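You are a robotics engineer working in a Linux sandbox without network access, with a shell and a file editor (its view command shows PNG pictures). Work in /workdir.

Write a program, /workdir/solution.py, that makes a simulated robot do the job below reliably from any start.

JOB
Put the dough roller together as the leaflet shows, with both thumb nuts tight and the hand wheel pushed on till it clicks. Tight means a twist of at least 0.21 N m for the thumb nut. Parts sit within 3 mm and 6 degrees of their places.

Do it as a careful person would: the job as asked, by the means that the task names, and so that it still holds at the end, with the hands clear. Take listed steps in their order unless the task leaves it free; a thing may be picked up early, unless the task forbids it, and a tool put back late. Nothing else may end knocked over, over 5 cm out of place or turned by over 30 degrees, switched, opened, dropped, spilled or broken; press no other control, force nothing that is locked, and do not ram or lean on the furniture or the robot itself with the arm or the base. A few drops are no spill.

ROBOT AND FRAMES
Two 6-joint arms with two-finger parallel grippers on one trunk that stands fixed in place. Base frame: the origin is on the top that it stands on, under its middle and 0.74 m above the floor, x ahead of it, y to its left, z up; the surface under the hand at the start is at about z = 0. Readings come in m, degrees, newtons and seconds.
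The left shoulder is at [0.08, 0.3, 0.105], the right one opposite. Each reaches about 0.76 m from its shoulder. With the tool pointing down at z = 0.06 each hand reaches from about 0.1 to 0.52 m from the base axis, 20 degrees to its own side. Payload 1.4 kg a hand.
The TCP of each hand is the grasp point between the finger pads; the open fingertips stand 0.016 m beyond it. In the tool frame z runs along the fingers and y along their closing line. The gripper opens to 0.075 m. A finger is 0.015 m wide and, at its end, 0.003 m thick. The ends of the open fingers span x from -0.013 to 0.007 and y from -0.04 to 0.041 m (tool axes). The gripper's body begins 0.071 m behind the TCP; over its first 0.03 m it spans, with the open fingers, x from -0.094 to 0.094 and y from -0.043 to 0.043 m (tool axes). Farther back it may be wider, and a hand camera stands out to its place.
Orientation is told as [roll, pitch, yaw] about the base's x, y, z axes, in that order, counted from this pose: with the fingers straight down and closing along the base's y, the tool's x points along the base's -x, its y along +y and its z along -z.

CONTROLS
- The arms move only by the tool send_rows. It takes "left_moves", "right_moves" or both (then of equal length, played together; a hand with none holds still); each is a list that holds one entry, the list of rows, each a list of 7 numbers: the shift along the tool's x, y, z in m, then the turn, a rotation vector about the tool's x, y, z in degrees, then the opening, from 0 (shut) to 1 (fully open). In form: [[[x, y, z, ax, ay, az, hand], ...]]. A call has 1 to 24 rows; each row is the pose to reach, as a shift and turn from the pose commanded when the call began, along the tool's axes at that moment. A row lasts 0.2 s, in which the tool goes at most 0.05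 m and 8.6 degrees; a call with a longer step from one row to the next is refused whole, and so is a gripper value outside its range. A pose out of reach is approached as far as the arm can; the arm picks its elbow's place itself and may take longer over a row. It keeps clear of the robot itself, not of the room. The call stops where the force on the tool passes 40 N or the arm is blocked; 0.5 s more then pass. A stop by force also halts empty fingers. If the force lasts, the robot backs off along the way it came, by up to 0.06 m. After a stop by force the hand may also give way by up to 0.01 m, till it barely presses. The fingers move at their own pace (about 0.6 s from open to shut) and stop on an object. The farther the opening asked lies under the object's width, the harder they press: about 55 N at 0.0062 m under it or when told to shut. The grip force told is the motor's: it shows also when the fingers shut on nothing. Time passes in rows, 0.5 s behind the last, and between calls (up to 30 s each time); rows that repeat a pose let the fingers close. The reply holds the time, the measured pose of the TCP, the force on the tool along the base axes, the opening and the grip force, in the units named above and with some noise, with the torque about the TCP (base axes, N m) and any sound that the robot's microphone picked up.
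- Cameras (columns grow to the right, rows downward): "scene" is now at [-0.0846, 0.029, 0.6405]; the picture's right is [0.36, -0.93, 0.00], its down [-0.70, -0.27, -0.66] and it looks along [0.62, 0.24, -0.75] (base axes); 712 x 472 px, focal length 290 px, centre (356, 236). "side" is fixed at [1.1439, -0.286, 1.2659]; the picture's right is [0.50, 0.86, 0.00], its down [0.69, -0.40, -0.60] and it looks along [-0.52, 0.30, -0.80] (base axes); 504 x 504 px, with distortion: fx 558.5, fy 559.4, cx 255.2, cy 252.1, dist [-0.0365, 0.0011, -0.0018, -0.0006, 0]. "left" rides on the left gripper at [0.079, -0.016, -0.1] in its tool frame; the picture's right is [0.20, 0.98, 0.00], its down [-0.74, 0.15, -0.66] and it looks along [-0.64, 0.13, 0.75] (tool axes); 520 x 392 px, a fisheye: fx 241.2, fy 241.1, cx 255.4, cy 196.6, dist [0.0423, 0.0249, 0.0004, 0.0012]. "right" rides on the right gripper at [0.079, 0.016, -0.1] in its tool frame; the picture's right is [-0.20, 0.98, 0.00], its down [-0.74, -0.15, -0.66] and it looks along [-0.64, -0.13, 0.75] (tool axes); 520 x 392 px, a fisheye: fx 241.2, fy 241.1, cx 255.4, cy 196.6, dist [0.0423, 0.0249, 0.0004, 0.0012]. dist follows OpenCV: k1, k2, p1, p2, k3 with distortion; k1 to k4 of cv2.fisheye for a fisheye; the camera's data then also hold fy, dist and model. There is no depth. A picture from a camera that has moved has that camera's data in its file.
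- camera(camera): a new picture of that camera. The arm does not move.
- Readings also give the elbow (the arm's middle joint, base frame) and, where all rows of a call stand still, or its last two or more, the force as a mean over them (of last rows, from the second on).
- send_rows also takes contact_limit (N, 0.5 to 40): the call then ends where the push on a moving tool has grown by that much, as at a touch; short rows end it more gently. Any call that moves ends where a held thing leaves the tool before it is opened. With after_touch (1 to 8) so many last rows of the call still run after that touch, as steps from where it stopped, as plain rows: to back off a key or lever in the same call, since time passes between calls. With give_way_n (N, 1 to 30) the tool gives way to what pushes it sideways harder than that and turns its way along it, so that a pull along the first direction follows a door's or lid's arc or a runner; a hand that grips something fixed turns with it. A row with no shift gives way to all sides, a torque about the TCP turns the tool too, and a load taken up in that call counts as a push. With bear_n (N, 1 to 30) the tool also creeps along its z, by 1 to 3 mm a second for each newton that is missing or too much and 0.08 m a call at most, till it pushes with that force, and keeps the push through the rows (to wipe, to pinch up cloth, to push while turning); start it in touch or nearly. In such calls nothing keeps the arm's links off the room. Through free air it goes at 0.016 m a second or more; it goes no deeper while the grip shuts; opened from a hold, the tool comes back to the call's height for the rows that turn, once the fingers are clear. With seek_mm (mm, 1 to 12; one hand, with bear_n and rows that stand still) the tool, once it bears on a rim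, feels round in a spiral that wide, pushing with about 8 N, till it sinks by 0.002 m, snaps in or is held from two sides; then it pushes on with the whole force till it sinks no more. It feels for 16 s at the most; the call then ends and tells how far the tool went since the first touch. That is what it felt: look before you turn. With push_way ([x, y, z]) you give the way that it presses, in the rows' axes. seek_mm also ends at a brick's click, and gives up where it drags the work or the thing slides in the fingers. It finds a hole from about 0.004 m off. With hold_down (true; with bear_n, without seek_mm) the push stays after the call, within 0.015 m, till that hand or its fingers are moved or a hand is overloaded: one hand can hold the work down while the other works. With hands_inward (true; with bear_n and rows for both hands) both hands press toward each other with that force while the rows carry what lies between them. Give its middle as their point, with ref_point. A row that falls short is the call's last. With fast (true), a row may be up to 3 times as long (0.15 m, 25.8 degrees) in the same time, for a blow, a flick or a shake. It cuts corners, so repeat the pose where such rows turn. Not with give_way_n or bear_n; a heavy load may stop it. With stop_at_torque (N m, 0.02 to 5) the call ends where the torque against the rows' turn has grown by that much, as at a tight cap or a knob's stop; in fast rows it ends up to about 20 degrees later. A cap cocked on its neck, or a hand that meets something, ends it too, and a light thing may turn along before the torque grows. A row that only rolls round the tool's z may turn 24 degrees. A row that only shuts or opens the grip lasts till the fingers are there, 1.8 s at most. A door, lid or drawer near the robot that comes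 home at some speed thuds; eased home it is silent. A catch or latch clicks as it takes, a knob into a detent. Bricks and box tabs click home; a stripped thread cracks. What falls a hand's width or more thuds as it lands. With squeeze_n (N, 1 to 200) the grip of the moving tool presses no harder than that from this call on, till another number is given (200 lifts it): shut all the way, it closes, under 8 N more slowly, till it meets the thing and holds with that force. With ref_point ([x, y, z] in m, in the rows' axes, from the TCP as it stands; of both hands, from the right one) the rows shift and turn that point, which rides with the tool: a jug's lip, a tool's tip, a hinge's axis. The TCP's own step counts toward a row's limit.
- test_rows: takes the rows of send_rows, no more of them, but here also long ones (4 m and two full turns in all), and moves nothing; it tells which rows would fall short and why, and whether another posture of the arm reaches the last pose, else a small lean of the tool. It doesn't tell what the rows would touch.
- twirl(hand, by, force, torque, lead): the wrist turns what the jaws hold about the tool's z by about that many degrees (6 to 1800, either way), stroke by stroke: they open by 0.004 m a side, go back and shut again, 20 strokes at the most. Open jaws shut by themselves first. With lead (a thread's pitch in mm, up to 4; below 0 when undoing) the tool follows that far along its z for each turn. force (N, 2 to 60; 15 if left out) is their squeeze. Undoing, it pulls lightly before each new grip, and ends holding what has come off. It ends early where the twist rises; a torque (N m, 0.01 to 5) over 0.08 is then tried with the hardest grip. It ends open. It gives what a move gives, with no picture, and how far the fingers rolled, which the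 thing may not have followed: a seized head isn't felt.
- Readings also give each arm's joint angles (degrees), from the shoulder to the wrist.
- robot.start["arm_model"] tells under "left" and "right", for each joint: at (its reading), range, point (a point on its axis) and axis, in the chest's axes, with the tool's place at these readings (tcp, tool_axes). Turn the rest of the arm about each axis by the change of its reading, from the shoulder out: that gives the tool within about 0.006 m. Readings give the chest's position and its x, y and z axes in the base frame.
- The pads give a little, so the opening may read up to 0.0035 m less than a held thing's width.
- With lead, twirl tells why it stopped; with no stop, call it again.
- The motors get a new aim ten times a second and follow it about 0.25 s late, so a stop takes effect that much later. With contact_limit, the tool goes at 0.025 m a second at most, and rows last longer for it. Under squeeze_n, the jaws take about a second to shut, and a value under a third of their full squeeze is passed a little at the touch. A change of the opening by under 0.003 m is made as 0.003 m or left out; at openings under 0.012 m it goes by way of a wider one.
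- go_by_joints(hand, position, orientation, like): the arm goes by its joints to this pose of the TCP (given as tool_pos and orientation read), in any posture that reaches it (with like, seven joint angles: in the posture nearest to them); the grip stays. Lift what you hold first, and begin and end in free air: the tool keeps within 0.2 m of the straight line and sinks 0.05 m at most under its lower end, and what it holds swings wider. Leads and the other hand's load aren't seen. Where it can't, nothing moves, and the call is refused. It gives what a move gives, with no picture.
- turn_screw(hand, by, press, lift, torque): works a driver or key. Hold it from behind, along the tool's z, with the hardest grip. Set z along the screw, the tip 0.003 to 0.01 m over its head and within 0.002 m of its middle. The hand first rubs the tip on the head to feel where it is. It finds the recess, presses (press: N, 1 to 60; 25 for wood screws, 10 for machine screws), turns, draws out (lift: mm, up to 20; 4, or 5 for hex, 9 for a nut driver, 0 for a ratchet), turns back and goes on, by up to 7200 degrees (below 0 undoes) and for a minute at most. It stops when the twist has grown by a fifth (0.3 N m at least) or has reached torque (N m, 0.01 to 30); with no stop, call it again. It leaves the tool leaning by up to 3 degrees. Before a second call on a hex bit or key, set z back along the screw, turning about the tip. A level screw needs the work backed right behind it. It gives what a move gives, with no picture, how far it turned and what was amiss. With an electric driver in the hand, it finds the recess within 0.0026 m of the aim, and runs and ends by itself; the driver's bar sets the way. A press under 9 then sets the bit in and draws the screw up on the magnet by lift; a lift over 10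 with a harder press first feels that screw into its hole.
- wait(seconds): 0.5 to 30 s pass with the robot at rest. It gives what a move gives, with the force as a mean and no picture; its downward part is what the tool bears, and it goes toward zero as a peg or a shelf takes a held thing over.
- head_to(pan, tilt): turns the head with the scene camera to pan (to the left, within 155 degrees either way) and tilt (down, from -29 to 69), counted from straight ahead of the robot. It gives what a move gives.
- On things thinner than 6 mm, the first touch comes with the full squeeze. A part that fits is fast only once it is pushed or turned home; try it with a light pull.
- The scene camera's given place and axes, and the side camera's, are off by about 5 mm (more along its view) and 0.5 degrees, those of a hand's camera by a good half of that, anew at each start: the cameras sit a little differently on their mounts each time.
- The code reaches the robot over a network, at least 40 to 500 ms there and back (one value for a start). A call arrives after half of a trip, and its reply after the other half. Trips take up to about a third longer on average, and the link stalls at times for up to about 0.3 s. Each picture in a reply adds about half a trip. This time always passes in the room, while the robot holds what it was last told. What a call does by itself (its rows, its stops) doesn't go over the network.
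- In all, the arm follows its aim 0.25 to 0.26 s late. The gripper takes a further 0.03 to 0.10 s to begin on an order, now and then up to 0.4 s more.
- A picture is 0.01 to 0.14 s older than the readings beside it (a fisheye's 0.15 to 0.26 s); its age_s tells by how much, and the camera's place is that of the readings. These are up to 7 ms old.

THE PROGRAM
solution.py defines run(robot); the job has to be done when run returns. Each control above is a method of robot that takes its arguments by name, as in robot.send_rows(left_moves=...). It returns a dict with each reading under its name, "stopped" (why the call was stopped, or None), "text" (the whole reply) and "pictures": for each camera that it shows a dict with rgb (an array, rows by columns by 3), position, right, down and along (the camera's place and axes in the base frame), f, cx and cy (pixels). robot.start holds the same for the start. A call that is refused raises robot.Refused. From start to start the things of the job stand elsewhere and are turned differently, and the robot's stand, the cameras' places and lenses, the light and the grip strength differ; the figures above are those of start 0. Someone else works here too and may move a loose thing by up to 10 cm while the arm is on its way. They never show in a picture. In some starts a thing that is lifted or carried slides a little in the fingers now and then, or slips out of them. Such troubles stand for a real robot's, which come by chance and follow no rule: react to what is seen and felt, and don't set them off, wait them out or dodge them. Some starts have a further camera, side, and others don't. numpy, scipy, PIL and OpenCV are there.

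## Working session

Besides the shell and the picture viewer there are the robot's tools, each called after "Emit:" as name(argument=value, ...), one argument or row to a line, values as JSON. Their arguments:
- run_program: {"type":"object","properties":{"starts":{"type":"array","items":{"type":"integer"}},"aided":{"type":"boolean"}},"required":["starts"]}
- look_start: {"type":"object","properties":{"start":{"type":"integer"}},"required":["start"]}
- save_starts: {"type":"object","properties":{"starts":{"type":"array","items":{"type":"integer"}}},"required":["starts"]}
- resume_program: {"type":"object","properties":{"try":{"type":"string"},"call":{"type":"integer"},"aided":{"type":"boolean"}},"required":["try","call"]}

Start 0 reads:
clock: 0.0
left_tool_pos: [0.3962, 0.2917, 0.1186]
left_orientation: [-1.2, 0.6, 0.2]
left_ft_force: [-0.5, 0.0, -0.4]
left_torque: [-0.02, 0.01, 0.01]
left_width: 0.075
left_grip_force: 0.1
left_joint angles: [0.7, 24.8, 0.0, 75.9, 79.9, 88.7, 0.9]
left_elbow: [0.191, 0.2981, 0.345]
right_tool_pos: [0.399, -0.2936, 0.1215]
right_orientation: [0.9, 0.7, -0.5]
right_ft_force: [0.6, 0.6, -0.7]
right_torque: [-0.01, -0.01, 0.01]
right_width: 0.075
right_grip_force: 0.0
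right_joint angles: [0.5, 25.6, 0.0, 74.0, 81.0, 89.1, 1.0]
right_elbow: [0.1939, -0.2989, 0.3431]
chest position: [0.0001, -0.0, 0.1051]
chest axes: [[1.0, 0.0, 0.0], [0.0, 1.0, 0.0], [0.0, 0.0, 1.0]]
head pan, tilt: [21.0, 48.5]
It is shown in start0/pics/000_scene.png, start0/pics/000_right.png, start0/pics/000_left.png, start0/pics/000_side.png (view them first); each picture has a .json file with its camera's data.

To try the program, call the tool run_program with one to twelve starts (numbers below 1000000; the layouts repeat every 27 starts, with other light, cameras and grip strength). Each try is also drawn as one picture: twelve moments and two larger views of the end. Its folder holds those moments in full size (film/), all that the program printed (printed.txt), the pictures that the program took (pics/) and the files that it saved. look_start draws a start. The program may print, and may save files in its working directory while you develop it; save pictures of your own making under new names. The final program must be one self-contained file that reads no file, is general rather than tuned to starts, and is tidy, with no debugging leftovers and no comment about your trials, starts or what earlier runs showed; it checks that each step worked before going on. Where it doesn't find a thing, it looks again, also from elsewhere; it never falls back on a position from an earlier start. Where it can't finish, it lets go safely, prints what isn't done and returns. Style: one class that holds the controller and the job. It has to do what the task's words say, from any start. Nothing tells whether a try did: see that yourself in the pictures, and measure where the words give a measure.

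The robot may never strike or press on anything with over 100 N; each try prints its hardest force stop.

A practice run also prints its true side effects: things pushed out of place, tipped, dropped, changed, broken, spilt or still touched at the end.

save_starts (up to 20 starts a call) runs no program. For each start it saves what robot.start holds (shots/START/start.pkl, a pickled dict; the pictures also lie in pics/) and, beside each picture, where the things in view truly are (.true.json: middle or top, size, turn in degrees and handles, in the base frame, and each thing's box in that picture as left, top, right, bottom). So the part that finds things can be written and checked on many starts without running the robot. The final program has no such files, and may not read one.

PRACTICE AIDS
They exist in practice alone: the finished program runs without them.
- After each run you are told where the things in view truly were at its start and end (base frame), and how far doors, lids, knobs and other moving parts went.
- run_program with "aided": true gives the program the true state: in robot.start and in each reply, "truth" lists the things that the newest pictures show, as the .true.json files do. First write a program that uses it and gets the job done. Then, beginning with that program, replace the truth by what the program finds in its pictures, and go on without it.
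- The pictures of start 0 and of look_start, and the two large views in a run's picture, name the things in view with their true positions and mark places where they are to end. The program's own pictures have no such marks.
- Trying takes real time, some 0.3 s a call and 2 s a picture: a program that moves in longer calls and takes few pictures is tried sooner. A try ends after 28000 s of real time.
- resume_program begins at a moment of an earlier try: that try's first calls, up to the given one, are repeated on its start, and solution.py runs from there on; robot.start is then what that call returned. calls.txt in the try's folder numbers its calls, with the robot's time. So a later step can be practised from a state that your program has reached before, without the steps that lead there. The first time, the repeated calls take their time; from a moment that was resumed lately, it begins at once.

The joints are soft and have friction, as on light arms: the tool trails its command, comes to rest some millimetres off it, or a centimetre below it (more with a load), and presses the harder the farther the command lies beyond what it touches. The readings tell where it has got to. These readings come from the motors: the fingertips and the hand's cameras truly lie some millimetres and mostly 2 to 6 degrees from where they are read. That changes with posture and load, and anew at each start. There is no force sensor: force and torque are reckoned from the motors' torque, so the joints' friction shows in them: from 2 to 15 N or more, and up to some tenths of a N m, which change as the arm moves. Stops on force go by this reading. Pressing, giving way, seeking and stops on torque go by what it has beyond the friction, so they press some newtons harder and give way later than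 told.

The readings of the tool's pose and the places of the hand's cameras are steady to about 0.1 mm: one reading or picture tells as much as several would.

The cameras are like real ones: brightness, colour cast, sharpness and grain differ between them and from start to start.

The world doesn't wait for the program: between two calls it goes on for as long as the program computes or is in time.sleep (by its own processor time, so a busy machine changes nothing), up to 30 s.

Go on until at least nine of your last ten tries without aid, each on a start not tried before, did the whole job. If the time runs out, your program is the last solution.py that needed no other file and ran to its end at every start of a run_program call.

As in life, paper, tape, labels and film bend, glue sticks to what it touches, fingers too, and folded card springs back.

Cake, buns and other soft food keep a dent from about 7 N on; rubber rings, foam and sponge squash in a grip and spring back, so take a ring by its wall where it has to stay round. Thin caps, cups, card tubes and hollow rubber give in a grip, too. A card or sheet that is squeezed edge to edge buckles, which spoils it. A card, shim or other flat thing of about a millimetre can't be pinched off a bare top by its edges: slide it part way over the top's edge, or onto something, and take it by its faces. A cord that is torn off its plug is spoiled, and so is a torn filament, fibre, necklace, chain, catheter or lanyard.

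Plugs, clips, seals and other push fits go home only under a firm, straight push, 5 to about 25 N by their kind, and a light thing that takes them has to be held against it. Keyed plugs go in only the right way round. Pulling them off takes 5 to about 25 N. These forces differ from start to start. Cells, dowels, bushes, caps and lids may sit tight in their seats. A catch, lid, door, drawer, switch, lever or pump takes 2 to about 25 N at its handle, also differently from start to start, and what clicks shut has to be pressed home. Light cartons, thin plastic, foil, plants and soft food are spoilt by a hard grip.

```bash
cd /workdir; ls -laR . | head -50; cat start0/pics/*.json; nproc; free -g; python3 -c "import numpy, scipy, cv2, PIL; print(numpy.__version__, scipy.__version__, cv2.__version__, PIL.__version__)"; python3 --version
```

```text
.:
total 16
drwxr-xr-x  4 agent agent 4096 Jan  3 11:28 .
drwxr-xr-x 22 root  root  4096 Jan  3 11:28 ..
drwxr-xr-x  2 agent agent 4096 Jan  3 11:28 pics
drwxr-xr-x  3 agent agent 4096 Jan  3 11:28 start0

./pics:
total 8
drwxr-xr-x 2 agent agent 4096 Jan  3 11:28 .
drwxr-xr-x 4 agent agent 4096 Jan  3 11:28 ..

./start0:
total 12
drwxr-xr-x 3 agent agent 4096 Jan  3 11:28 .
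drwxr-xr-x 4 agent agent 4096 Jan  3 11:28 ..
drwxr-xr-x 2 agent agent 4096 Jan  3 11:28 pics

./start0/pics:
total 1396
drwxr-xr-x 2 agent agent   4096 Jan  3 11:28 .
drwxr-xr-x 3 agent agent   4096 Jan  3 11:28 ..
-rw-r--r-- 1 agent agent    272 Jan  1  1970 000_left.json
-rw-r--r-- 1 agent agent 304570 Jan  1  1970 000_left.png
-rw-r--r-- 1 agent agent    273 Jan  1  1970 000_right.json
-rw-r--r-- 1 agent agent 219382 Jan  1  1970 000_right.png
-rw-r--r-- 1 agent agent    198 Jan  1  1970 000_scene.json
-rw-r--r-- 1 agent agent 505862 Jan  1  1970 000_scene.png
-rw-r--r-- 1 agent agent    274 Jan  1  1970 000_side.json
-rw-r--r-- 1 agent agent 368055 Jan  1  1970 000_side.png
{"position": [0.3181, 0.2762, 0.2193], "right": [-0.2065, 0.9782, -0.02], "down": [0.7446, 0.1704, 0.6455], "along": [0.6348, 0.1183, -0.7635], "f": 241.2, "cx": 255.4, "cy": 196.6, "fy": 241.1, "dist": [0.0423, 0.0249, 0.0004, 0.0012], "model": "fisheye", "age_s": 0.191}{"position": [0.3212, -0.2773, 0.2227], "right": [0.2107, 0.9774, 0.0126], "down": [0.744, -0.1687, 0.6465], "along": [0.634, -0.1269, -0.7628], "f": 241.2, "cx": 255.4, "cy": 196.6, "fy": 241.1, "dist": [0.0423, 0.0249, 0.0004, 0.0012], "model": "fisheye", "age_s": 0.201}{"position": [-0.0846, 0.029, 0.6405], "right": [0.3587, -0.9335, 0.0], "down": [-0.6989, -0.2685, -0.6629], "along": [0.6188, 0.2378, -0.7487], "f": 289.9, "cx": 356.0, "cy": 236.0, "age_s": 0.095}{"position": [1.1439, -0.286, 1.2659], "right": [0.502, 0.8649, 0.0], "down": [0.691, -0.4011, -0.6014], "along": [-0.5201, 0.3019, -0.799], "f": 558.5, "cx": 255.2, "cy": 252.1, "fy": 559.4, "dist": [-0.0365, 0.0011, -0.0018, -0.0006, 0], "model": "radial", "age_s": 0.072}2
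               total        used        free      shared  buff/cache   available
Mem:               3           0           3           0           0           3
Swap:              0           0           0
2.3.5 1.16.1 4.12.0 12.3.0
Python 3.13.15
```

View /workdir/start0/pics/000_scene.png

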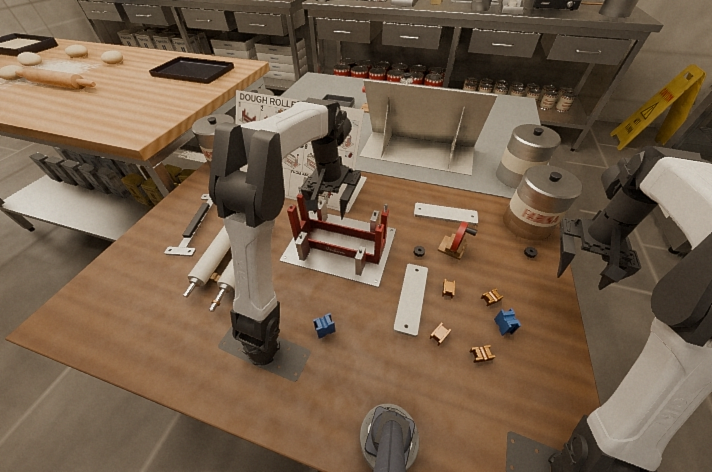

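View /workdir/start0/pics/000_right.png

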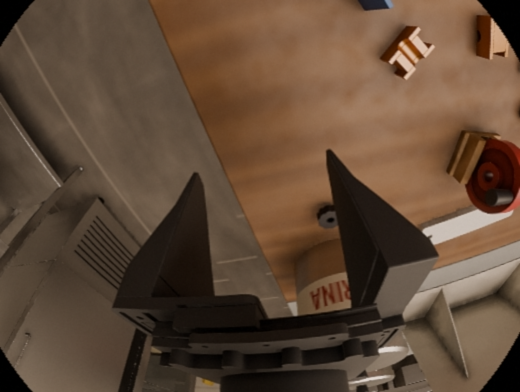

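View /workdir/start0/pics/000_left.png

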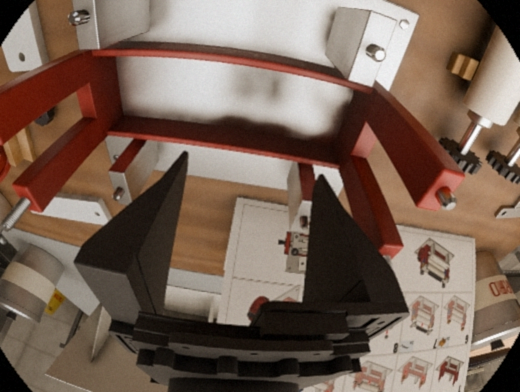

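View /workdir/start0/pics/000_side.png

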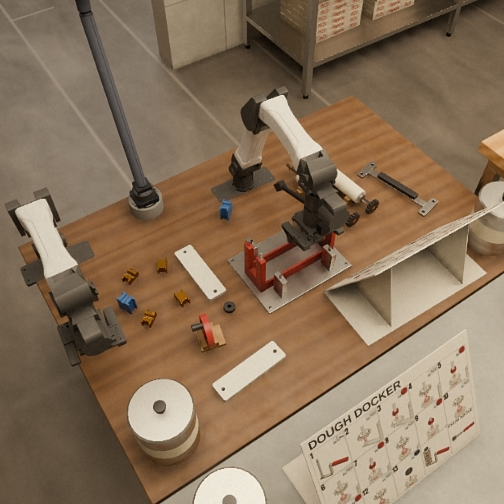

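Emit:
look_start(
  start=0,
)

```text
clock: 0.0
left_tool_pos: [0.3962, 0.2917, 0.1186]
left_orientation: [-1.2, 0.6, 0.2]
left_ft_force: [-0.5, 0.0, -0.4]
left_torque: [-0.02, 0.01, 0.01]
left_width: 0.075
left_grip_force: 0.1
left_joint angles: [0.7, 24.8, 0.0, 75.9, 79.9, 88.7, 0.9]
left_elbow: [0.191, 0.2981, 0.345]
right_tool_pos: [0.399, -0.2936, 0.1215]
right_orientation: [0.9, 0.7, -0.5]
right_ft_force: [0.6, 0.6, -0.7]
right_torque: [-0.01, -0.01, 0.01]
right_width: 0.075
right_grip_force: 0.0
right_joint angles: [0.5, 25.6, 0.0, 74.0, 81.0, 89.1, 1.0]
right_elbow: [0.1939, -0.2989, 0.3431]
chest position: [0.0001, -0.0, 0.1051]
chest axes: [[1.0, 0.0, 0.0], [0.0, 1.0, 0.0], [0.0, 0.0, 1.0]]
head pan, tilt: [21.0, 48.5]
pictures: runs/001_start0/pics/000_scene.png, runs/001_start0/pics/000_right.png, runs/001_start0/pics/000_left.png, runs/001_start0/pics/000_side.png
```

Emit:
save_starts(
  starts=[0,1,2,3,4,5,6,7,8,9,10,11,12,13,14,15,16,17,18,19],
)

```text
shots/0: start.pkl, 
shots/1: start.pkl, 
shots/2: start.pkl, 
shots/3: start.pkl, 
shots/4: start.pkl, 
shots/5: start.pkl, 
shots/6: start.pkl, 
shots/7: start.pkl, 
shots/8: start.pkl, 
shots/9: start.pkl, 
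shots/10: start.pkl, 
shots/11: start.pkl, 
shots/12: start.pkl, 
shots/13: start.pkl, 
shots/14: start.pkl, 
shots/15: start.pkl, 
shots/16: start.pkl, 
shots/17: start.pkl, 
shots/18: start.pkl, 
shots/19: start.pkl, 
```

```bash
cd /workdir; ls -R shots/0 runs; cat shots/0/pics/000_scene.true.json; python3 -c "
import pickle
d=pickle.load(open('shots/0/start.pkl','rb'))
for k,v in d.items():
    if k!='pictures': print(k,':',v)
for k,v in d['pictures'].items(): print(k, {a:(b if a!='rgb' else b.shape) for a,b in v.items()})
"
```

```text
runs:
001_start0

runs/001_start0:
pics

runs/001_start0/pics:
000_left.json
000_left.png
000_right.json
000_right.png
000_scene.json
000_scene.png
000_side.json
000_side.png

shots/0:
pics
start.pkl

shots/0/pics:
000_left.json
000_left.png
000_right.json
000_right.png
000_scene.json
000_scene.png
000_side.json
000_side.png
stopped : None
text : clock: 0.0
left_tool_pos: [0.3962, 0.2917, 0.1186]
left_orientation: [-1.2, 0.6, 0.2]
left_ft_force: [-0.5, 0.0, -0.4]
left_torque: [-0.02, 0.01, 0.01]
left_width: 0.075
left_grip_force: 0.1
left_joint angles: [0.7, 24.8, 0.0, 75.9, 79.9, 88.7, 0.9]
left_elbow: [0.191, 0.2981, 0.345]
right_tool_pos: [0.399, -0.2936, 0.1215]
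right_orientation: [0.9, 0.7, -0.5]
right_ft_force: [0.6, 0.6, -0.7]
right_torque: [-0.01, -0.01, 0.01]
right_width: 0.075
right_grip_force: 0.0
right_joint angles: [0.5, 25.6, 0.0, 74.0, 81.0, 89.1, 1.0]
right_elbow: [0.1939, -0.2989, 0.3431]
chest position: [0.0001, -0.0, 0.1051]
chest axes: [[1.0, 0.0, 0.0], [0.0, 1.0, 0.0], [0.0, 0.0, 1.0]]
head pan, tilt: [21.0, 48.5]
clock : 0.0
left_tool_pos : [0.3962, 0.2917, 0.1186]
left_orientation : [-1.2, 0.6, 0.2]
left_ft_force : [-0.5, 0.0, -0.4]
left_torque : [-0.02, 0.01, 0.01]
left_width : 0.075
left_grip_force : 0.1
left_joint angles : [0.7, 24.8, 0.0, 75.9, 79.9, 88.7, 0.9]
left_elbow : [0.191, 0.2981, 0.345]
right_tool_pos : [0.399, -0.2936, 0.1215]
right_orientation : [0.9, 0.7, -0.5]
right_ft_force : [0.6, 0.6, -0.7]
right_torque : [-0.01, -0.01, 0.01]
right_width : 0.075
right_grip_force : 0.0
right_joint angles : [0.5, 25.6, 0.0, 74.0, 81.0, 89.1, 1.0]
right_elbow : [0.1939, -0.2989, 0.3431]
chest position : [0.0001, -0.0, 0.1051]
chest axes : [[1.0, 0.0, 0.0], [0.0, 1.0, 0.0], [0.0, 0.0, 1.0]]
head pan, tilt : [21.0, 48.5]
arm_model : {'left': {'at': [0.71, 24.78, 0.0, 75.89, 79.92, 88.75, 0.89], 'range': [[-148.0, 173.0], [-88.0, 118.0], [0.0, 0.0], [2.0, 175.0], [-88.0, 88.0], [2.0, 178.0], [-118.0, 118.0]], 'point': [[0.06, 0.3, -0.0409], [0.08, 0.2997, 0.0], [0.08, 0.2997, 0.0], [0.1906, 0.2984, 0.2397], [0.4425, 0.2953, 0.2533], [0.4812, 0.2948, 0.1789], [0.4414, 0.2945, 0.1441]], 'axis': [[0.0, 0.0, -1.0], [0.0123, 0.9999, 0.0], [0.0, 0.0, 0.0], [0.0123, 0.9999, 0.0], [0.0123, 0.9999, 0.0], [0.9999, -0.0123, -0.0103], [0.0106, 0.0217, 0.9997]], 'slides': [False, False, False, False, False, False, False], 'tcp': [0.396, 0.2916, 0.0136], 'tool_axes': [[-0.9999, -0.0033, 0.0106], [-0.0035, 0.9998, -0.0217], [-0.0106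, -0.0217, -0.9997]]}, 'right': {'at': [0.51, 25.64, 0.0, 73.97, 81.02, 89.09, 0.97], 'range': [[-148.0, 173.0], [-88.0, 118.0], [0.0, 0.0], [2.0, 175.0], [-88.0, 88.0], [2.0, 178.0], [-118.0, 118.0]], 'point': [[0.06, -0.3, -0.0409], [0.08, -0.2998, 0.0], [0.08, -0.2998, 0.0], [0.1942, -0.2988, 0.238], [0.4458, -0.2965, 0.2563], [0.4845, -0.2962, 0.1818], [0.4446, -0.296, 0.147]], 'axis': [[0.0, 0.0, 1.0], [-0.0089, 1.0, 0.0], [0.0, 0.0, 0.0], [-0.0089, 1.0, 0.0], [-0.0089, 1.0, 0.0], [-0.9999, -0.0089, 0.0111], [-0.0113, 0.0158, -0.9998]], 'slides': [False, False, False, False, False, False, False], 'tcp': [0.3991, -0.2936, 0.0165], 'tool_axes': [[-0.9999, 0.008, 0.0114], [0.0081, 0.9998, 0.0157], [-0.0113, 0.0158, -0.9998]]}}
scene {'position': array([-0.0846,  0.029 ,  0.6405]), 'right': array([ 0.3587, -0.9335,  0.    ]), 'down': array([-0.6989, -0.2685, -0.6629]), 'along': array([ 0.6188,  0.2378, -0.7487]), 'f': 289.9, 'cx': 356.0, 'cy': 236.0, 'age_s': 0.095, 'rgb': (472, 712, 3)}
right {'position': array([ 0.3212, -0.2773,  0.2227]), 'right': array([0.2107, 0.9774, 0.0126]), 'down': array([ 0.744 , -0.1687,  0.6465]), 'along': array([ 0.634 , -0.1269, -0.7628]), 'f': 241.2, 'cx': 255.4, 'cy': 196.6, 'fy': 241.1, 'dist': array([0.0423, 0.0249, 0.0004, 0.0012]), 'model': 'fisheye', 'age_s': 0.201, 'rgb': (392, 520, 3)}
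left {'position': array([0.3181, 0.2762, 0.2193]), 'right': array([-0.2065,  0.9782, -0.02  ]), 'down': array([0.7446, 0.1704, 0.6455]), 'along': array([ 0.6348,  0.1183, -0.7635]), 'f': 241.2, 'cx': 255.4, 'cy': 196.6, 'fy': 241.1, 'dist': array([0.0423, 0.0249, 0.0004, 0.0012]), 'model': 'fisheye', 'age_s': 0.191, 'rgb': (392, 520, 3)}
side {'position': array([ 1.1439, -0.286 ,  1.2659]), 'right': array([0.502 , 0.8649, 0.    ]), 'down': array([ 0.691 , -0.4011, -0.6014]), 'along': array([-0.5201,  0.3019, -0.799 ]), 'f': 558.5, 'cx': 255.2, 'cy': 252.1, 'fy': 559.4, 'dist': array([-0.0365,  0.0011, -0.0018, -0.0006,  0.    ]), 'model': 'radial', 'age_s': 0.072, 'rgb': (504, 504, 3)}cat: shots/0/pics/000_scene.true.json: No such file or directory
```

View /workdir/runs/001_start0/pics/000_scene.png

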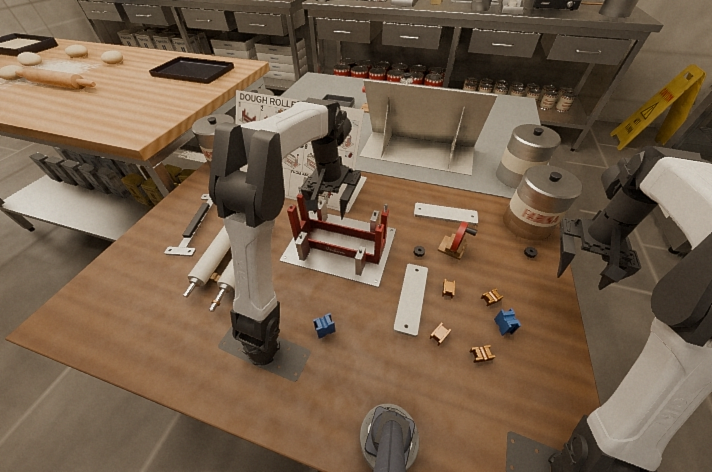

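Emit:
save_starts(
  starts=[20,21,22,23,24,25,26,27,28,29,30,31,32,33,34,35,36,37,38,39],
)

```text
shots/20: start.pkl, 
shots/21: start.pkl, 
shots/22: start.pkl, 
shots/23: start.pkl, 
shots/24: start.pkl, 
shots/25: start.pkl, 
shots/26: start.pkl, 
shots/27: start.pkl, 
shots/28: start.pkl, 
shots/29: start.pkl, 
shots/30: start.pkl, 
shots/31: start.pkl, 
shots/32: start.pkl, 
shots/33: start.pkl, 
shots/34: start.pkl, 
shots/35: start.pkl, 
shots/36: start.pkl, 
shots/37: start.pkl, 
shots/38: start.pkl, 
shots/39: start.pkl, 
```

```bash
cd /workdir; find shots -name "*true*" | head; for i in $(seq 0 39); do echo -n "$i: "; ls shots/$i/pics | tr '\n' ' '; echo; done; python3 -c "
import pickle
for i in range(40):
    d=pickle.load(open(f'shots/{i}/start.pkl','rb'))
    s=d['pictures']['scene']
    print(i, d['head pan, tilt'], s['position'], s['f'], s['rgb'].shape, d['left_tool_pos'], d['right_tool_pos'], d['chest position'], [k for k in d if 'tru' in k], d['pictures']['left']['f'], d['pictures']['left']['rgb'].shape, s.get('dist'))
"
```

```text
0: 000_left.json 000_left.png 000_right.json 000_right.png 000_scene.json 000_scene.png 000_side.json 000_side.png 
1: 000_left.json 000_left.png 000_right.json 000_right.png 000_scene.json 000_scene.png 
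2: 000_left.json 000_left.png 000_right.json 000_right.png 000_scene.json 000_scene.png 
3: 000_left.json 000_left.png 000_right.json 000_right.png 000_scene.json 000_scene.png 000_side.json 000_side.png 
4: 000_left.json 000_left.png 000_right.json 000_right.png 000_scene.json 000_scene.png 000_side.json 000_side.png 
5: 000_left.json 000_left.png 000_right.json 000_right.png 000_scene.json 000_scene.png 000_side.json 000_side.png 
6: 000_left.json 000_left.png 000_right.json 000_right.png 000_scene.json 000_scene.png 
7: 000_left.json 000_left.png 000_right.json 000_right.png 000_scene.json 000_scene.png 000_side.json 000_side.png 
8: 000_left.json 000_left.png 000_right.json 000_right.png 000_scene.json 000_scene.png 000_side.json 000_side.png 
9: 000_left.json 000_left.png 000_right.json 000_right.png 000_scene.json 000_scene.png 000_side.json 000_side.png 
10: 000_left.json 000_left.png 000_right.json 000_right.png 000_scene.json 000_scene.png 000_side.json 000_side.png 
11: 000_left.json 000_left.png 000_right.json 000_right.png 000_scene.json 000_scene.png 
12: 000_left.json 000_left.png 000_right.json 000_right.png 000_scene.json 000_scene.png 000_side.json 000_side.png 
13: 000_left.json 000_left.png 000_right.json 000_right.png 000_scene.json 000_scene.png 000_side.json 000_side.png 
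14: 000_left.json 000_left.png 000_right.json 000_right.png 000_scene.json 000_scene.png 000_side.json 000_side.png 
15: 000_left.json 000_left.png 000_right.json 000_right.png 000_scene.json 000_scene.png 000_side.json 000_side.png 
16: 000_left.json 000_left.png 000_right.json 000_right.png 000_scene.json 000_scene.png 000_side.json 000_side.png 
17: 000_left.json 000_left.png 000_right.json 000_right.png 000_scene.json 000_scene.png 000_side.json 000_side.png 
18: 000_left.json 000_left.png 000_right.json 000_right.png 000_scene.json 000_scene.png 000_side.json 000_side.png 
19: 000_left.json 000_left.png 000_right.json 000_right.png 000_scene.json 000_scene.png 000_side.json 000_side.png 
20: 000_left.json 000_left.png 000_right.json 000_right.png 000_scene.json 000_scene.png 000_side.json 000_side.png 
21: 000_left.json 000_left.png 000_right.json 000_right.png 000_scene.json 000_scene.png 000_side.json 000_side.png 
22: 000_left.json 000_left.png 000_right.json 000_right.png 000_scene.json 000_scene.png 000_side.json 000_side.png 
23: 000_left.json 000_left.png 000_right.json 000_right.png 000_scene.json 000_scene.png 000_side.json 000_side.png 
24: 000_left.json 000_left.png 000_right.json 000_right.png 000_scene.json 000_scene.png 000_side.json 000_side.png 
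25: 000_left.json 000_left.png 000_right.json 000_right.png 000_scene.json 000_scene.png 000_side.json 000_side.png 
26: 000_left.json 000_left.png 000_right.json 000_right.png 000_scene.json 000_scene.png 000_side.json 000_side.png 
27: 000_left.json 000_left.png 000_right.json 000_right.png 000_scene.json 000_scene.png 000_side.json 000_side.png 
28: 000_left.json 000_left.png 000_right.json 000_right.png 000_scene.json 000_scene.png 
29: 000_left.json 000_left.png 000_right.json 000_right.png 000_scene.json 000_scene.png 000_side.json 000_side.png 
30: 000_left.json 000_left.png 000_right.json 000_right.png 000_scene.json 000_scene.png 
31: 000_left.json 000_left.png 000_right.json 000_right.png 000_scene.json 000_scene.png 000_side.json 000_side.png 
32: 000_left.json 000_left.png 000_right.json 000_right.png 000_scene.json 000_scene.png 000_side.json 000_side.png 
33: 000_left.json 000_left.png 000_right.json 000_right.png 000_scene.json 000_scene.png 000_side.json 000_side.png 
34: 000_left.json 000_left.png 000_right.json 000_right.png 000_scene.json 000_scene.png 000_side.json 000_side.png 
35: 000_left.json 000_left.png 000_right.json 000_right.png 000_scene.json 000_scene.png 000_side.json 000_side.png 
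36: 000_left.json 000_left.png 000_right.json 000_right.png 000_scene.json 000_scene.png 000_side.json 000_side.png 
37: 000_left.json 000_left.png 000_right.json 000_right.png 000_scene.json 000_scene.png 000_side.json 000_side.png 
38: 000_left.json 000_left.png 000_right.json 000_right.png 000_scene.json 000_scene.png 000_side.json 000_side.png 
39: 000_left.json 000_left.png 000_right.json 000_right.png 000_scene.json 000_scene.png 000_side.json 000_side.png 
0 [21.0, 48.5] [-0.0846  0.029   0.6405] 289.9 (472, 712, 3) [0.3962, 0.2917, 0.1186] [0.399, -0.2936, 0.1215] [0.0001, -0.0, 0.1051] [] 241.2 (392, 520, 3) None
1 [10.8, 53.7] [-0.0859  0.0141  0.6333] 306.3 (472, 712, 3) [0.399, 0.2924, 0.1153] [0.4008, -0.2931, 0.1219] [0.0, 0.0, 0.1049] [] 241.2 (392, 520, 3) None
2 [20.5, 58.2] [-0.094   0.0248  0.6276] 276.2 (472, 712, 3) [0.3997, 0.2917, 0.1154] [0.3986, -0.2928, 0.1217] [-0.0001, -0.0, 0.1049] [] 241.2 (392, 520, 3) None
3 [15.3, 54.9] [-0.0885  0.0195  0.6318] 300.2 (472, 712, 3) [0.4167, 0.286, 0.178] [0.3988, -0.2931, 0.1224] [0.0002, 0.0001, 0.105] [] 241.2 (392, 520, 3) None
4 [11.7, 60.4] [-0.0935  0.0138  0.625 ] 362.8 (472, 712, 3) [0.4001, 0.2917, 0.116] [0.3997, -0.2935, 0.1225] [0.0, 0.0001, 0.105] [] 241.2 (392, 520, 3) None
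5 [26.0, 55.7] [-0.0941  0.0321  0.6308] 271.5 (472, 712, 3) [0.4003, 0.2927, 0.1232] [0.3991, -0.2925, 0.1168] [0.0002, 0.0001, 0.1051] [] 241.2 (392, 520, 3) None
6 [7.8, 52.7] [-0.0842  0.0105  0.6348] 280.7 (472, 712, 3) [0.4376, 0.2879, 0.1365] [0.3993, -0.293, 0.1218] [-0.0002, -0.0003, 0.1052] [] 241.2 (392, 520, 3) None
7 [12.7, 55.7] [-0.0885  0.0161  0.6308] 305.6 (472, 712, 3) [0.3979, 0.2929, 0.1149] [0.4008, -0.2923, 0.1221] [-0.0, 0.0001, 0.1049] [] 241.2 (392, 520, 3) None
8 [11.2, 56.1] [-0.0884  0.0141  0.6303] 304.4 (472, 712, 3) [0.4001, 0.2912, 0.1153] [0.3992, -0.2921, 0.1221] [0.0002, 0.0001, 0.1049] [] 241.2 (392, 520, 3) None
9 [17.1, 50.7] [-0.0849  0.0231  0.6373] 285.6 (472, 712, 3) [0.398, 0.2927, 0.1153] [0.4, -0.293, 0.1217] [0.0, 0.0001, 0.1051] [] 241.2 (392, 520, 3) None
10 [8.9, 51.1] [-0.0827  0.012   0.637 ] 302.6 (472, 712, 3) [0.3082, 0.2926, 0.1199] [0.3996, -0.2922, 0.1223] [0.0001, -0.0001, 0.1051] [] 241.2 (392, 520, 3) None
11 [25.3, 57.2] [-0.0953  0.0306  0.6289] 294.2 (472, 712, 3) [0.398, 0.2915, 0.1074] [0.3987, -0.2919, 0.1246] [0.0001, 0.0002, 0.1051] [] 241.2 (392, 520, 3) None
12 [20.3, 62.5] [-0.0988  0.0227  0.6225] 333.1 (472, 712, 3) [0.3892, 0.2195, 0.1428] [0.4, -0.2915, 0.1221] [0.0, 0.0, 0.105] [] 241.2 (392, 520, 3) None
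13 [4.6, 55.6] [-0.0867  0.0059  0.631 ] 350.7 (472, 712, 3) [0.3988, 0.2929, 0.1154] [0.399, -0.292, 0.122] [-0.0, 0.0001, 0.1052] [] 241.2 (392, 520, 3) None
14 [22.5, 61.6] [-0.0986  0.0254  0.6236] 270.5 (472, 712, 3) [0.3992, 0.2917, 0.1279] [0.3996, -0.2924, 0.1217] [0.0003, 0.0001, 0.1049] [] 241.2 (392, 520, 3) None
15 [5.9, 61.2] [-0.0934  0.0068  0.6241] 266.0 (472, 712, 3) [0.4289, 0.2809, 0.1692] [0.3988, -0.2934, 0.1214] [-0.0001, 0.0, 0.105] [] 241.2 (392, 520, 3) None
16 [8.2, 53.8] [-0.0853  0.0108  0.6333] 287.2 (472, 712, 3) [0.4004, 0.2917, 0.1157] [0.3987, -0.2932, 0.1222] [0.0, 0.0001, 0.105] [] 241.2 (392, 520, 3) None
17 [7.0, 63.0] [-0.0958  0.0079  0.6219] 282.0 (472, 712, 3) [0.3989, 0.2913, 0.1142] [0.3985, -0.2919, 0.1219] [0.0001, -0.0, 0.1049] [] 241.2 (392, 520, 3) None
18 [7.8, 60.8] [-0.0932  0.0092  0.6245] 301.0 (472, 712, 3) [0.3078, 0.2923, 0.1397] [0.3996, -0.2925, 0.1215] [-0.0, 0.0002, 0.105] [] 241.2 (392, 520, 3) None
19 [3.8, 64.6] [-0.0974  0.0042  0.6203] 291.2 (472, 712, 3) [0.3988, 0.2914, 0.1175] [0.3987, -0.2919, 0.1235] [-0.0003, 0.0001, 0.1054] [] 241.2 (392, 520, 3) None
20 [4.0, 56.4] [-0.0875  0.005   0.6299] 340.3 (472, 712, 3) [0.4003, 0.2924, 0.1086] [0.3976, -0.2927, 0.1329] [-0.0, -0.0001, 0.1049] [] 241.2 (392, 520, 3) None
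21 [15.6, 57.0] [-0.0906  0.0193  0.6292] 322.8 (472, 712, 3) [0.3087, 0.2914, 0.1335] [0.398, -0.2933, 0.1246] [0.0001, -0.0001, 0.1052] [] 241.2 (392, 520, 3) None
22 [6.8, 53.8] [-0.0851  0.0089  0.6333] 309.9 (472, 712, 3) [0.3897, 0.2195, 0.1249] [0.3997, -0.2921, 0.1222] [0.0, -0.0, 0.1052] [] 241.2 (392, 520, 3) None
23 [19.0, 57.9] [-0.093  0.023  0.628] 281.6 (472, 712, 3) [0.3996, 0.297, 0.1146] [0.3992, -0.2935, 0.1218] [-0.0003, 0.0001, 0.105] [] 241.2 (392, 520, 3) None
24 [15.0, 56.9] [-0.0905  0.0185  0.6293] 344.8 (472, 712, 3) [0.3134, 0.2736, 0.138] [0.3993, -0.2929, 0.122] [-0.0, 0.0, 0.1049] [] 241.2 (392, 520, 3) None
25 [9.1, 58.7] [-0.0909  0.011   0.627 ] 350.4 (472, 712, 3) [0.3992, 0.2936, 0.1152] [0.3983, -0.2919, 0.1227] [-0.0001, -0.0, 0.1049] [] 241.2 (392, 520, 3) None
26 [2.4, 62.9] [-0.0951  0.0027  0.6221] 319.3 (472, 712, 3) [0.4, 0.2925, 0.1174] [0.3981, -0.2926, 0.1239] [-0.0001, -0.0001, 0.1049] [] 241.2 (392, 520, 3) None
27 [20.6, 52.7] [-0.0883  0.027   0.6348] 343.4 (472, 712, 3) [0.3963, 0.2914, 0.1187] [0.399, -0.2936, 0.1214] [0.0, -0.0001, 0.1048] [] 241.2 (392, 520, 3) None
28 [20.8, 55.6] [-0.0912  0.0261  0.631 ] 317.3 (472, 712, 3) [0.3991, 0.2922, 0.1153] [0.4003, -0.2928, 0.1218] [0.0001, -0.0001, 0.1052] [] 241.2 (392, 520, 3) None
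29 [23.4, 56.8] [-0.0938  0.0287  0.6294] 278.2 (472, 712, 3) [0.3998, 0.2916, 0.1155] [0.399, -0.2929, 0.1218] [0.0, -0.0, 0.105] [] 241.2 (392, 520, 3) None
30 [13.9, 57.0] [-0.0903  0.0174  0.6291] 367.3 (472, 712, 3) [0.4331, 0.2906, 0.1225] [0.399, -0.2931, 0.1224] [-0.0, -0.0, 0.1051] [] 241.2 (392, 520, 3) None
31 [12.1, 54.9] [-0.0874  0.0156  0.6319] 288.0 (472, 712, 3) [0.4, 0.2921, 0.1161] [0.3996, -0.2931, 0.1223] [0.0, 0.0, 0.1049] [] 241.2 (392, 520, 3) None
32 [25.5, 63.5] [-0.1021  0.0276  0.6214] 325.1 (472, 712, 3) [0.4001, 0.2929, 0.1234] [0.3993, -0.2927, 0.1168] [0.0001, 0.0, 0.1051] [] 241.2 (392, 520, 3) None
33 [5.6, 51.3] [-0.0825  0.0078  0.6366] 343.3 (472, 712, 3) [0.4382, 0.2866, 0.1351] [0.399, -0.2928, 0.1219] [0.0001, 0.0, 0.105] [] 241.2 (392, 520, 3) None
34 [16.3, 53.1] [-0.087   0.0214  0.6342] 355.9 (472, 712, 3) [0.3978, 0.2929, 0.115] [0.4007, -0.2923, 0.1221] [0.0001, 0.0001, 0.1049] [] 241.2 (392, 520, 3) None
35 [3.5, 60.7] [-0.0926  0.0041  0.6247] 280.7 (472, 712, 3) [0.4, 0.2912, 0.1154] [0.3995, -0.2921, 0.1221] [-0.0002, -0.0, 0.1049] [] 241.2 (392, 520, 3) None
36 [16.9, 52.3] [-0.0864  0.0225  0.6352] 314.3 (472, 712, 3) [0.398, 0.2926, 0.1151] [0.4, -0.293, 0.1215] [-0.0002, -0.0002, 0.1051] [] 241.2 (392, 520, 3) None
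37 [8.9, 54.3] [-0.086   0.0117  0.6326] 314.2 (472, 712, 3) [0.3085, 0.2926, 0.1198] [0.3996, -0.2922, 0.1224] [-0.0, -0.0001, 0.1052] [] 241.2 (392, 520, 3) None
38 [15.1, 53.0] [-0.0863  0.0199  0.6344] 271.1 (472, 712, 3) [0.3982, 0.2913, 0.1074] [0.399, -0.2917, 0.1244] [-0.0001, -0.0002, 0.1051] [] 241.2 (392, 520, 3) None
39 [19.6, 58.5] [-0.0939  0.0236  0.6273] 362.0 (472, 712, 3) [0.3893, 0.2194, 0.1428] [0.4003, -0.2915, 0.1218] [0.0001, 0.0001, 0.1052] [] 241.2 (392, 520, 3) None
```

```bash
cd /workdir; mkdir -p tmp; python3 -c "
from PIL import Image
for g in range(0,3):
    W=Image.new('RGB',(712*3,472*3))
    for k in range(9):
        im=Image.open(f'shots/{g*9+k}/pics/000_scene.png')
        W.paste(im,((k%3)*712,(k//3)*472))
    W.save(f'tmp/sheet{g}.png')
"
```

```text
(no output)
```

View /workdir/tmp/sheet0.png

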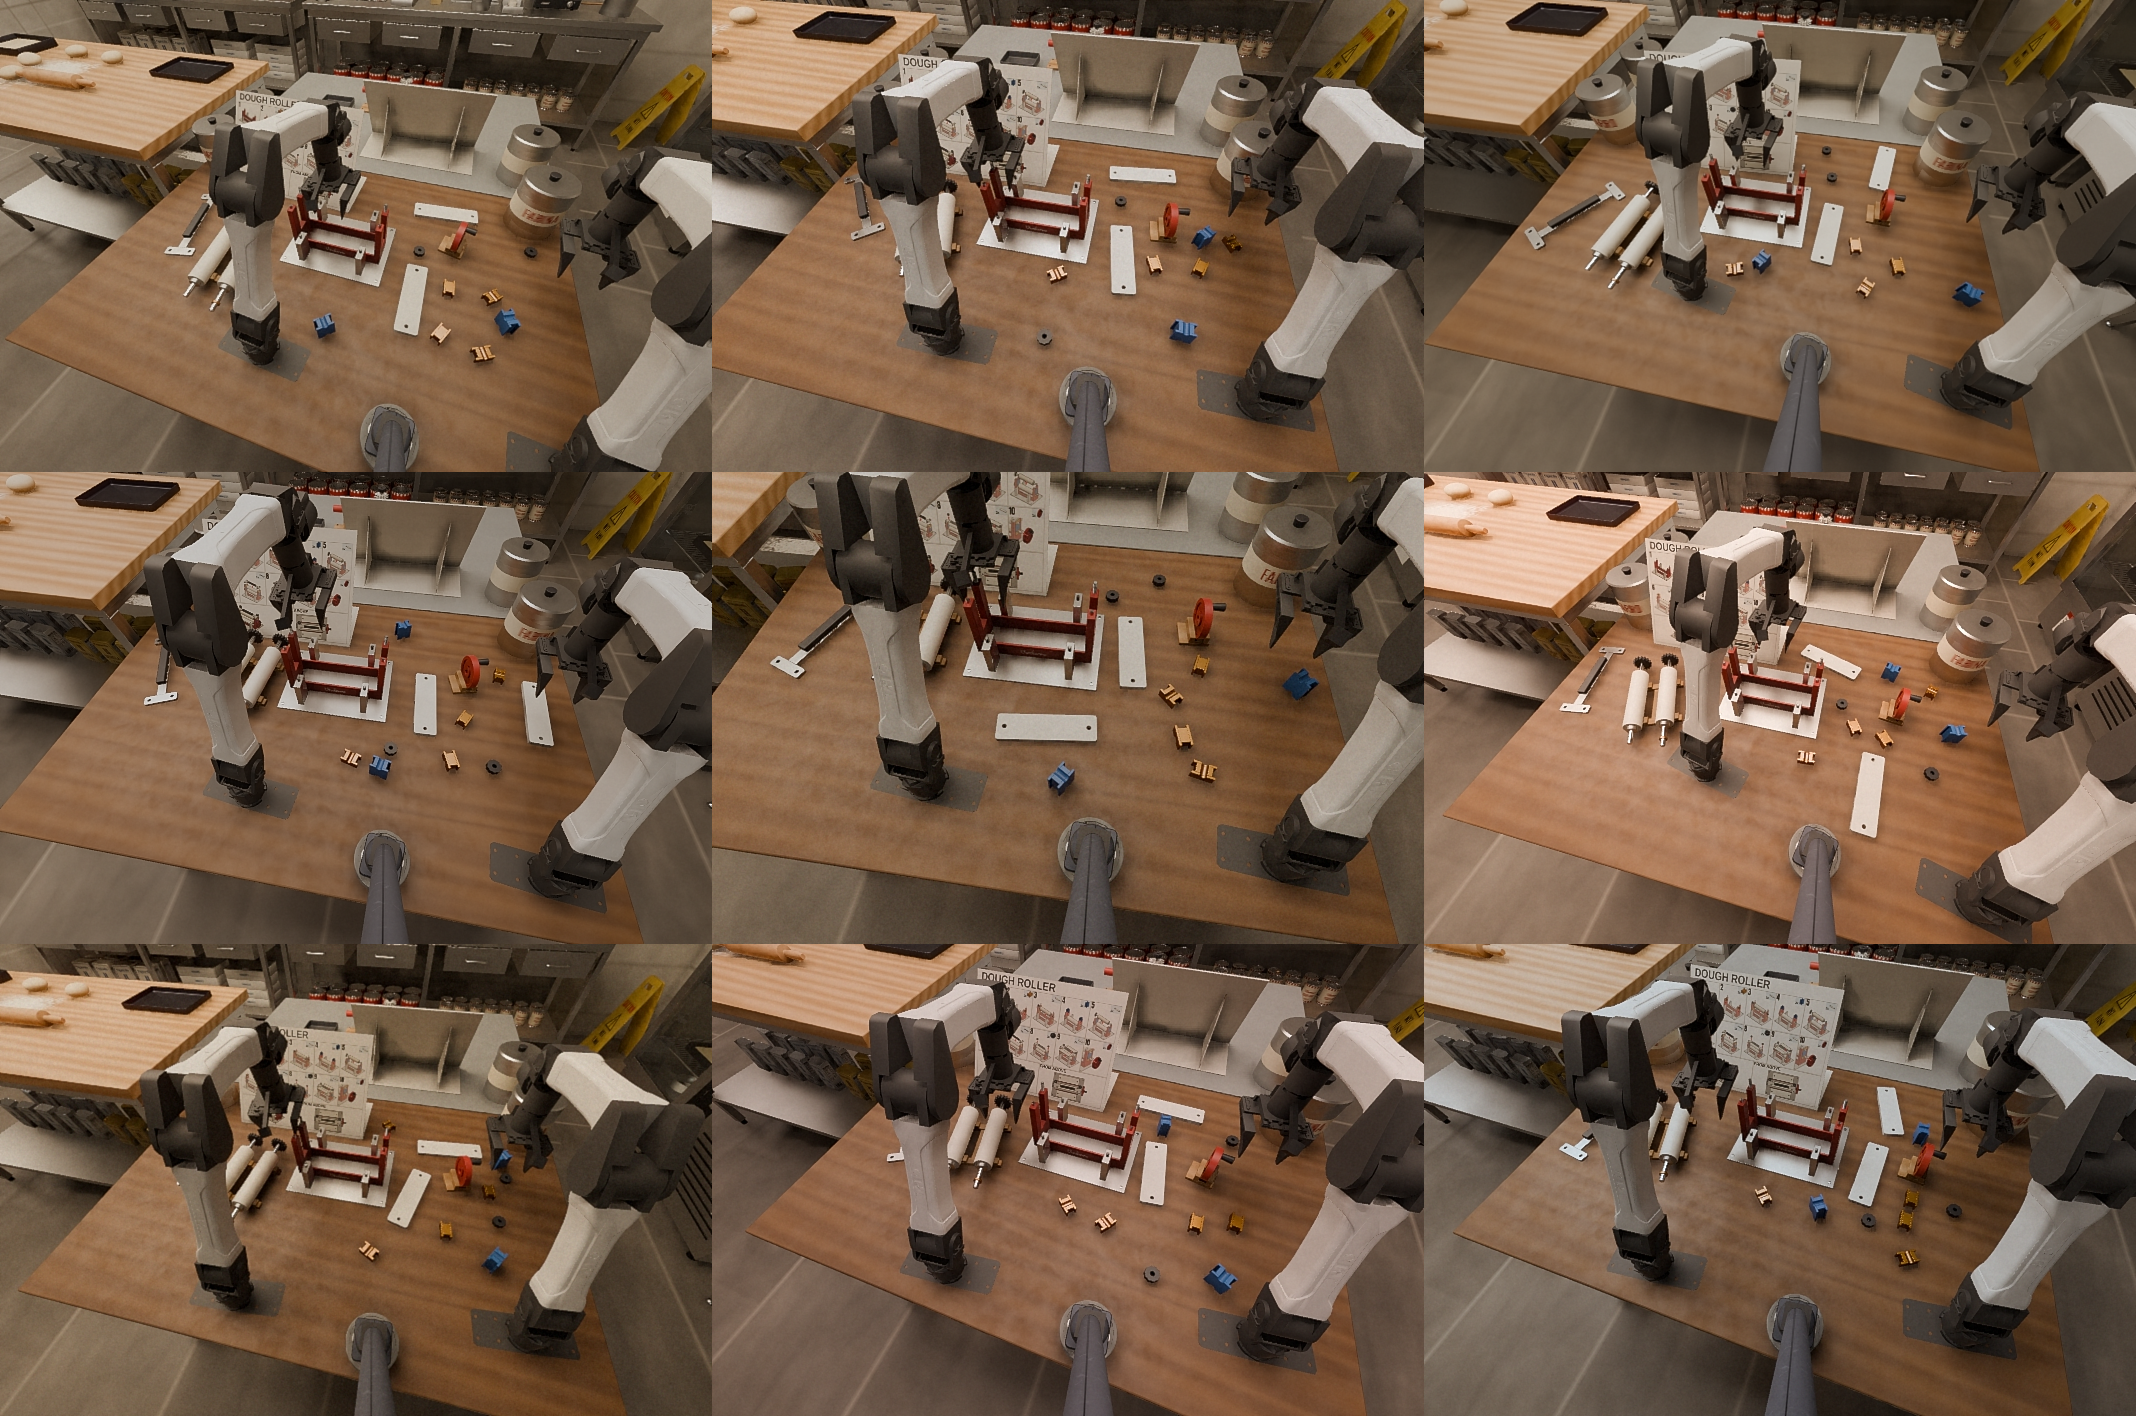

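```bash
cd /workdir; cat > solution.py <<'EOF'
import numpy as np, json
from scipy.spatial.transform import Rotation as Rot
R0=np.diag([-1.,1,-1])
def rmat(o): return Rot.from_euler('xyz',o,degrees=True).as_matrix()@R0
def run(robot):
    s=robot.start
    print(s.keys())
    print(json.dumps(s.get('truth'),default=str)[:6000])
    def go(h,p,o):
        try:
            r=robot.go_by_joints(hand=h,position=list(p),orientation=list(o))
            print(h,p,o,'->',r[h+'_tool_pos'],r[h+'_orientation'],r[h+'_joint angles'],r['stopped'],r['clock'])
            return r
        except robot.Refused as e:
            print('refused',p,o,e)
    r=robot.send_rows(left_moves=[[[0,0,-0.04*k,0,0,0,1] for k in range(1,4)]])
    print(r['text']); print(r.keys(), r['pictures'].keys())
    go('left',[0.15,0.55,0.25],[0,0,60])
    r=robot.head_to(pan=18,tilt=40)
    print(r['text']); print(r.keys(), r['pictures'].keys())
    r=robot.camera(camera='scene')
    print(r['text']); print(r.keys(), r['pictures'].keys())
    print(json.dumps(r.get('truth'),default=str)[:9000])
    go('left',[0.40,0.28,0.25],[0,-20,0])
    r=robot.camera(camera='left')
    go('left',[0.42,0.28,0.20],[0,-30,0])
    r=robot.camera(camera='left')
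EOF
```

```text
(no output)
```

Emit:
run_program(
  starts=[0],
  aided=true,
)

```text
start 0: the program ran to its end; ended at 6 s after 8 calls; force stops 0; side effects: none; picture: runs/004_start0/film.png
truly, at the start (base frame, m): 
truly, at the end (base frame, m): 
ght_orientation: [0.9, 0.6, -0.4]
right_ft_force: [-0.9, 0.3, 0.1]
right_torque: [-0.01, -0.02, -0.02]
right_width: 0.075
right_grip_force: 0.1
right_joint angles: [0.5, 25.6, 0.0, 74.0, 81.0, 89.1, 1.0]
right_elbow: [0.1939, -0.2989, 0.3431]
left joints allow a turn about the tool's z of: [120.0, -120.0]
chest position: [0.0001, -0.0, 0.1051]
chest axes: [[1.0, 0.0, 0.0], [0.0, 1.0, 0.0], [0.0, 0.0, 1.0]]
head pan, tilt: [21.0, 48.5]
dict_keys(['stopped', 'text', 'clock', 'left_tool_pos', 'left_orientation', 'left_ft_force', 'left_torque', 'left_width', 'left_grip_force', 'left_joint angles', 'left_elbow', 'left hand out of reach, approached as far as the arm can', 'right_tool_pos', 'right_orientation', 'right_ft_force', 'right_torque', 'right_width', 'right_grip_force', 'right_joint angles', 'right_elbow', "left joints allow a turn about the tool's z of", 'chest position', 'chest axes', 'head pan, tilt', 'truth', 'pictures']) dict_keys([])
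refused [0.15, 0.55, 0.25] [0, 0, 60] it found no way there; nothing moved
clock: 2.4
left_tool_pos: [0.3957, 0.2919, 0.1504]
left_orientation: [-1.3, 0.1, 0.2]
left_ft_force: [-6.3, -1.4, -5.1]
left_torque: [-0.02, -0.09, 0.03]
left_width: 0.075
left_grip_force: 0.1
left_joint angles: [0.6, 25.1, 0.0, 68.1, 86.9, 88.7, 0.9]
left_elbow: [0.1919, 0.2981, 0.3439]
right_tool_pos: [0.3991, -0.2933, 0.1215]
right_orientation: [0.9, 0.6, -0.4]
right_ft_force: [-0.1, -0.2, -0.5]
right_torque: [0.02, -0.01, -0.02]
right_width: 0.075
right_grip_force: 0.1
right_joint angles: [0.5, 25.6, 0.0, 74.0, 81.0, 89.1, 1.0]
right_elbow: [0.1939, -0.2989, 0.3431]
chest position: [0.0001, -0.0, 0.1051]
chest axes: [[1.0, 0.0, 0.0], [0.0, 1.0, 0.0], [0.0, 0.0, 1.0]]
head pan, tilt: [17.9, 40.1]
dict_keys(['stopped', 'text', 'clock', 'left_tool_pos', 'left_orientation', 'left_ft_force', 'left_torque', 'left_width', 'left_grip_force', 'left_joint angles', 'left_elbow', 'right_tool_pos', 'right_orientation', 'right_ft_force', 'right_torque', 'right_width', 'right_grip_force', 'right_joint angles', 'right_elbow', 'chest position', 'chest axes', 'head pan, tilt', 'truth', 'pictures']) dict_keys([])
taken
dict_keys(['stopped', 'text', 'taken', 'truth', 'pictures']) dict_keys(['scene'])
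[]
left [0.4, 0.28, 0.25] [0, -20, 0] -> [0.4043, 0.2782, 0.254] [-1.3, -21.8, -0.6] [3.1, 13.4, 0.0, 58.9, 85.8, 89.7, 2.4] None 3.8
left [0.42, 0.28, 0.2] [0, -30, 0] -> [0.4114, 0.2803, 0.1934] [-0.6, -26.4, -0.3] [3.2, 4.2, 0.0, 85.8, 63.6, 90.7, 2.6] None 5.4
```

```bash
cd /workdir; ls -R runs/004_start0; cat runs/004_start0/calls.txt; head -30 runs/004_start0/printed.txt
```

```text
runs/004_start0:
calls.txt
film
film.png
pics
printed.txt
solution.py

runs/004_start0/film:
00_0s.png
01_0s.png
02_0s.png
03_3s.png
04_3s.png
05_3s.png
06_3s.png
07_3s.png
08_3s.png
09_6s.png
10_6s.png
11_6s.png

runs/004_start0/pics:
000_left.json
000_left.png
000_right.json
000_right.png
000_scene.json
000_scene.png
000_side.json
000_side.png
004_scene.json
004_scene.png
006_left.json
006_left.png
008_left.json
008_left.png
1 0.9 s send_rows
2 2.4 s head_to
3 2.6 s camera
4 3.8 s go_by_joints
5 4.1 s camera
6 5.4 s go_by_joints
7 5.6 s camera
dict_keys(['stopped', 'text', 'clock', 'left_tool_pos', 'left_orientation', 'left_ft_force', 'left_torque', 'left_width', 'left_grip_force', 'left_joint angles', 'left_elbow', 'right_tool_pos', 'right_orientation', 'right_ft_force', 'right_torque', 'right_width', 'right_grip_force', 'right_joint angles', 'right_elbow', 'chest position', 'chest axes', 'head pan, tilt', 'truth', 'pictures', 'arm_model'])
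[]
clock: 0.9
left_tool_pos: [0.4009, 0.2918, 0.1496]
left_orientation: [-1.3, -1.3, 0.2]
left_ft_force: [-5.9, -1.1, -4.0]
left_torque: [-0.02, -0.11, 0.07]
left_width: 0.075
left_grip_force: 0.0
left_joint angles: [0.6, 25.1, 0.0, 68.1, 85.6, 88.7, 0.9]
left_elbow: [0.1919, 0.2981, 0.3439]
left hand out of reach, approached as far as the arm can: row 1 (row 1: joint 4 at its end (1 is at the shoulder); short by 0.006 m and 0.0 degrees)
right_tool_pos: [0.3991, -0.2933, 0.1215]
right_orientation: [0.9, 0.6, -0.4]
right_ft_force: [-0.9, 0.3, 0.1]
right_torque: [-0.01, -0.02, -0.02]
right_width: 0.075
right_grip_force: 0.1
right_joint angles: [0.5, 25.6, 0.0, 74.0, 81.0, 89.1, 1.0]
right_elbow: [0.1939, -0.2989, 0.3431]
left joints allow a turn about the tool's z of: [120.0, -120.0]
chest position: [0.0001, -0.0, 0.1051]
chest axes: [[1.0, 0.0, 0.0], [0.0, 1.0, 0.0], [0.0, 0.0, 1.0]]
head pan, tilt: [21.0, 48.5]
dict_keys(['stopped', 'text', 'clock', 'left_tool_pos', 'left_orientation', 'left_ft_force', 'left_torque', 'left_width', 'left_grip_force', 'left_joint angles', 'left_elbow', 'left hand out of reach, approached as far as the arm can', 'right_tool_pos', 'right_orientation', 'right_ft_force', 'right_torque', 'right_width', 'right_grip_force', 'right_joint angles', 'right_elbow', "left joints allow a turn about the tool's z of", 'chest position', 'chest axes', 'head pan, tilt', 'truth', 'pictures']) dict_keys([])
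refused [0.15, 0.55, 0.25] [0, 0, 60] it found no way there; nothing moved
clock: 2.4
left_tool_pos: [0.3957, 0.2919, 0.1504]
left_orientation: [-1.3, 0.1, 0.2]
left_ft_force: [-6.3, -1.4, -5.1]
```

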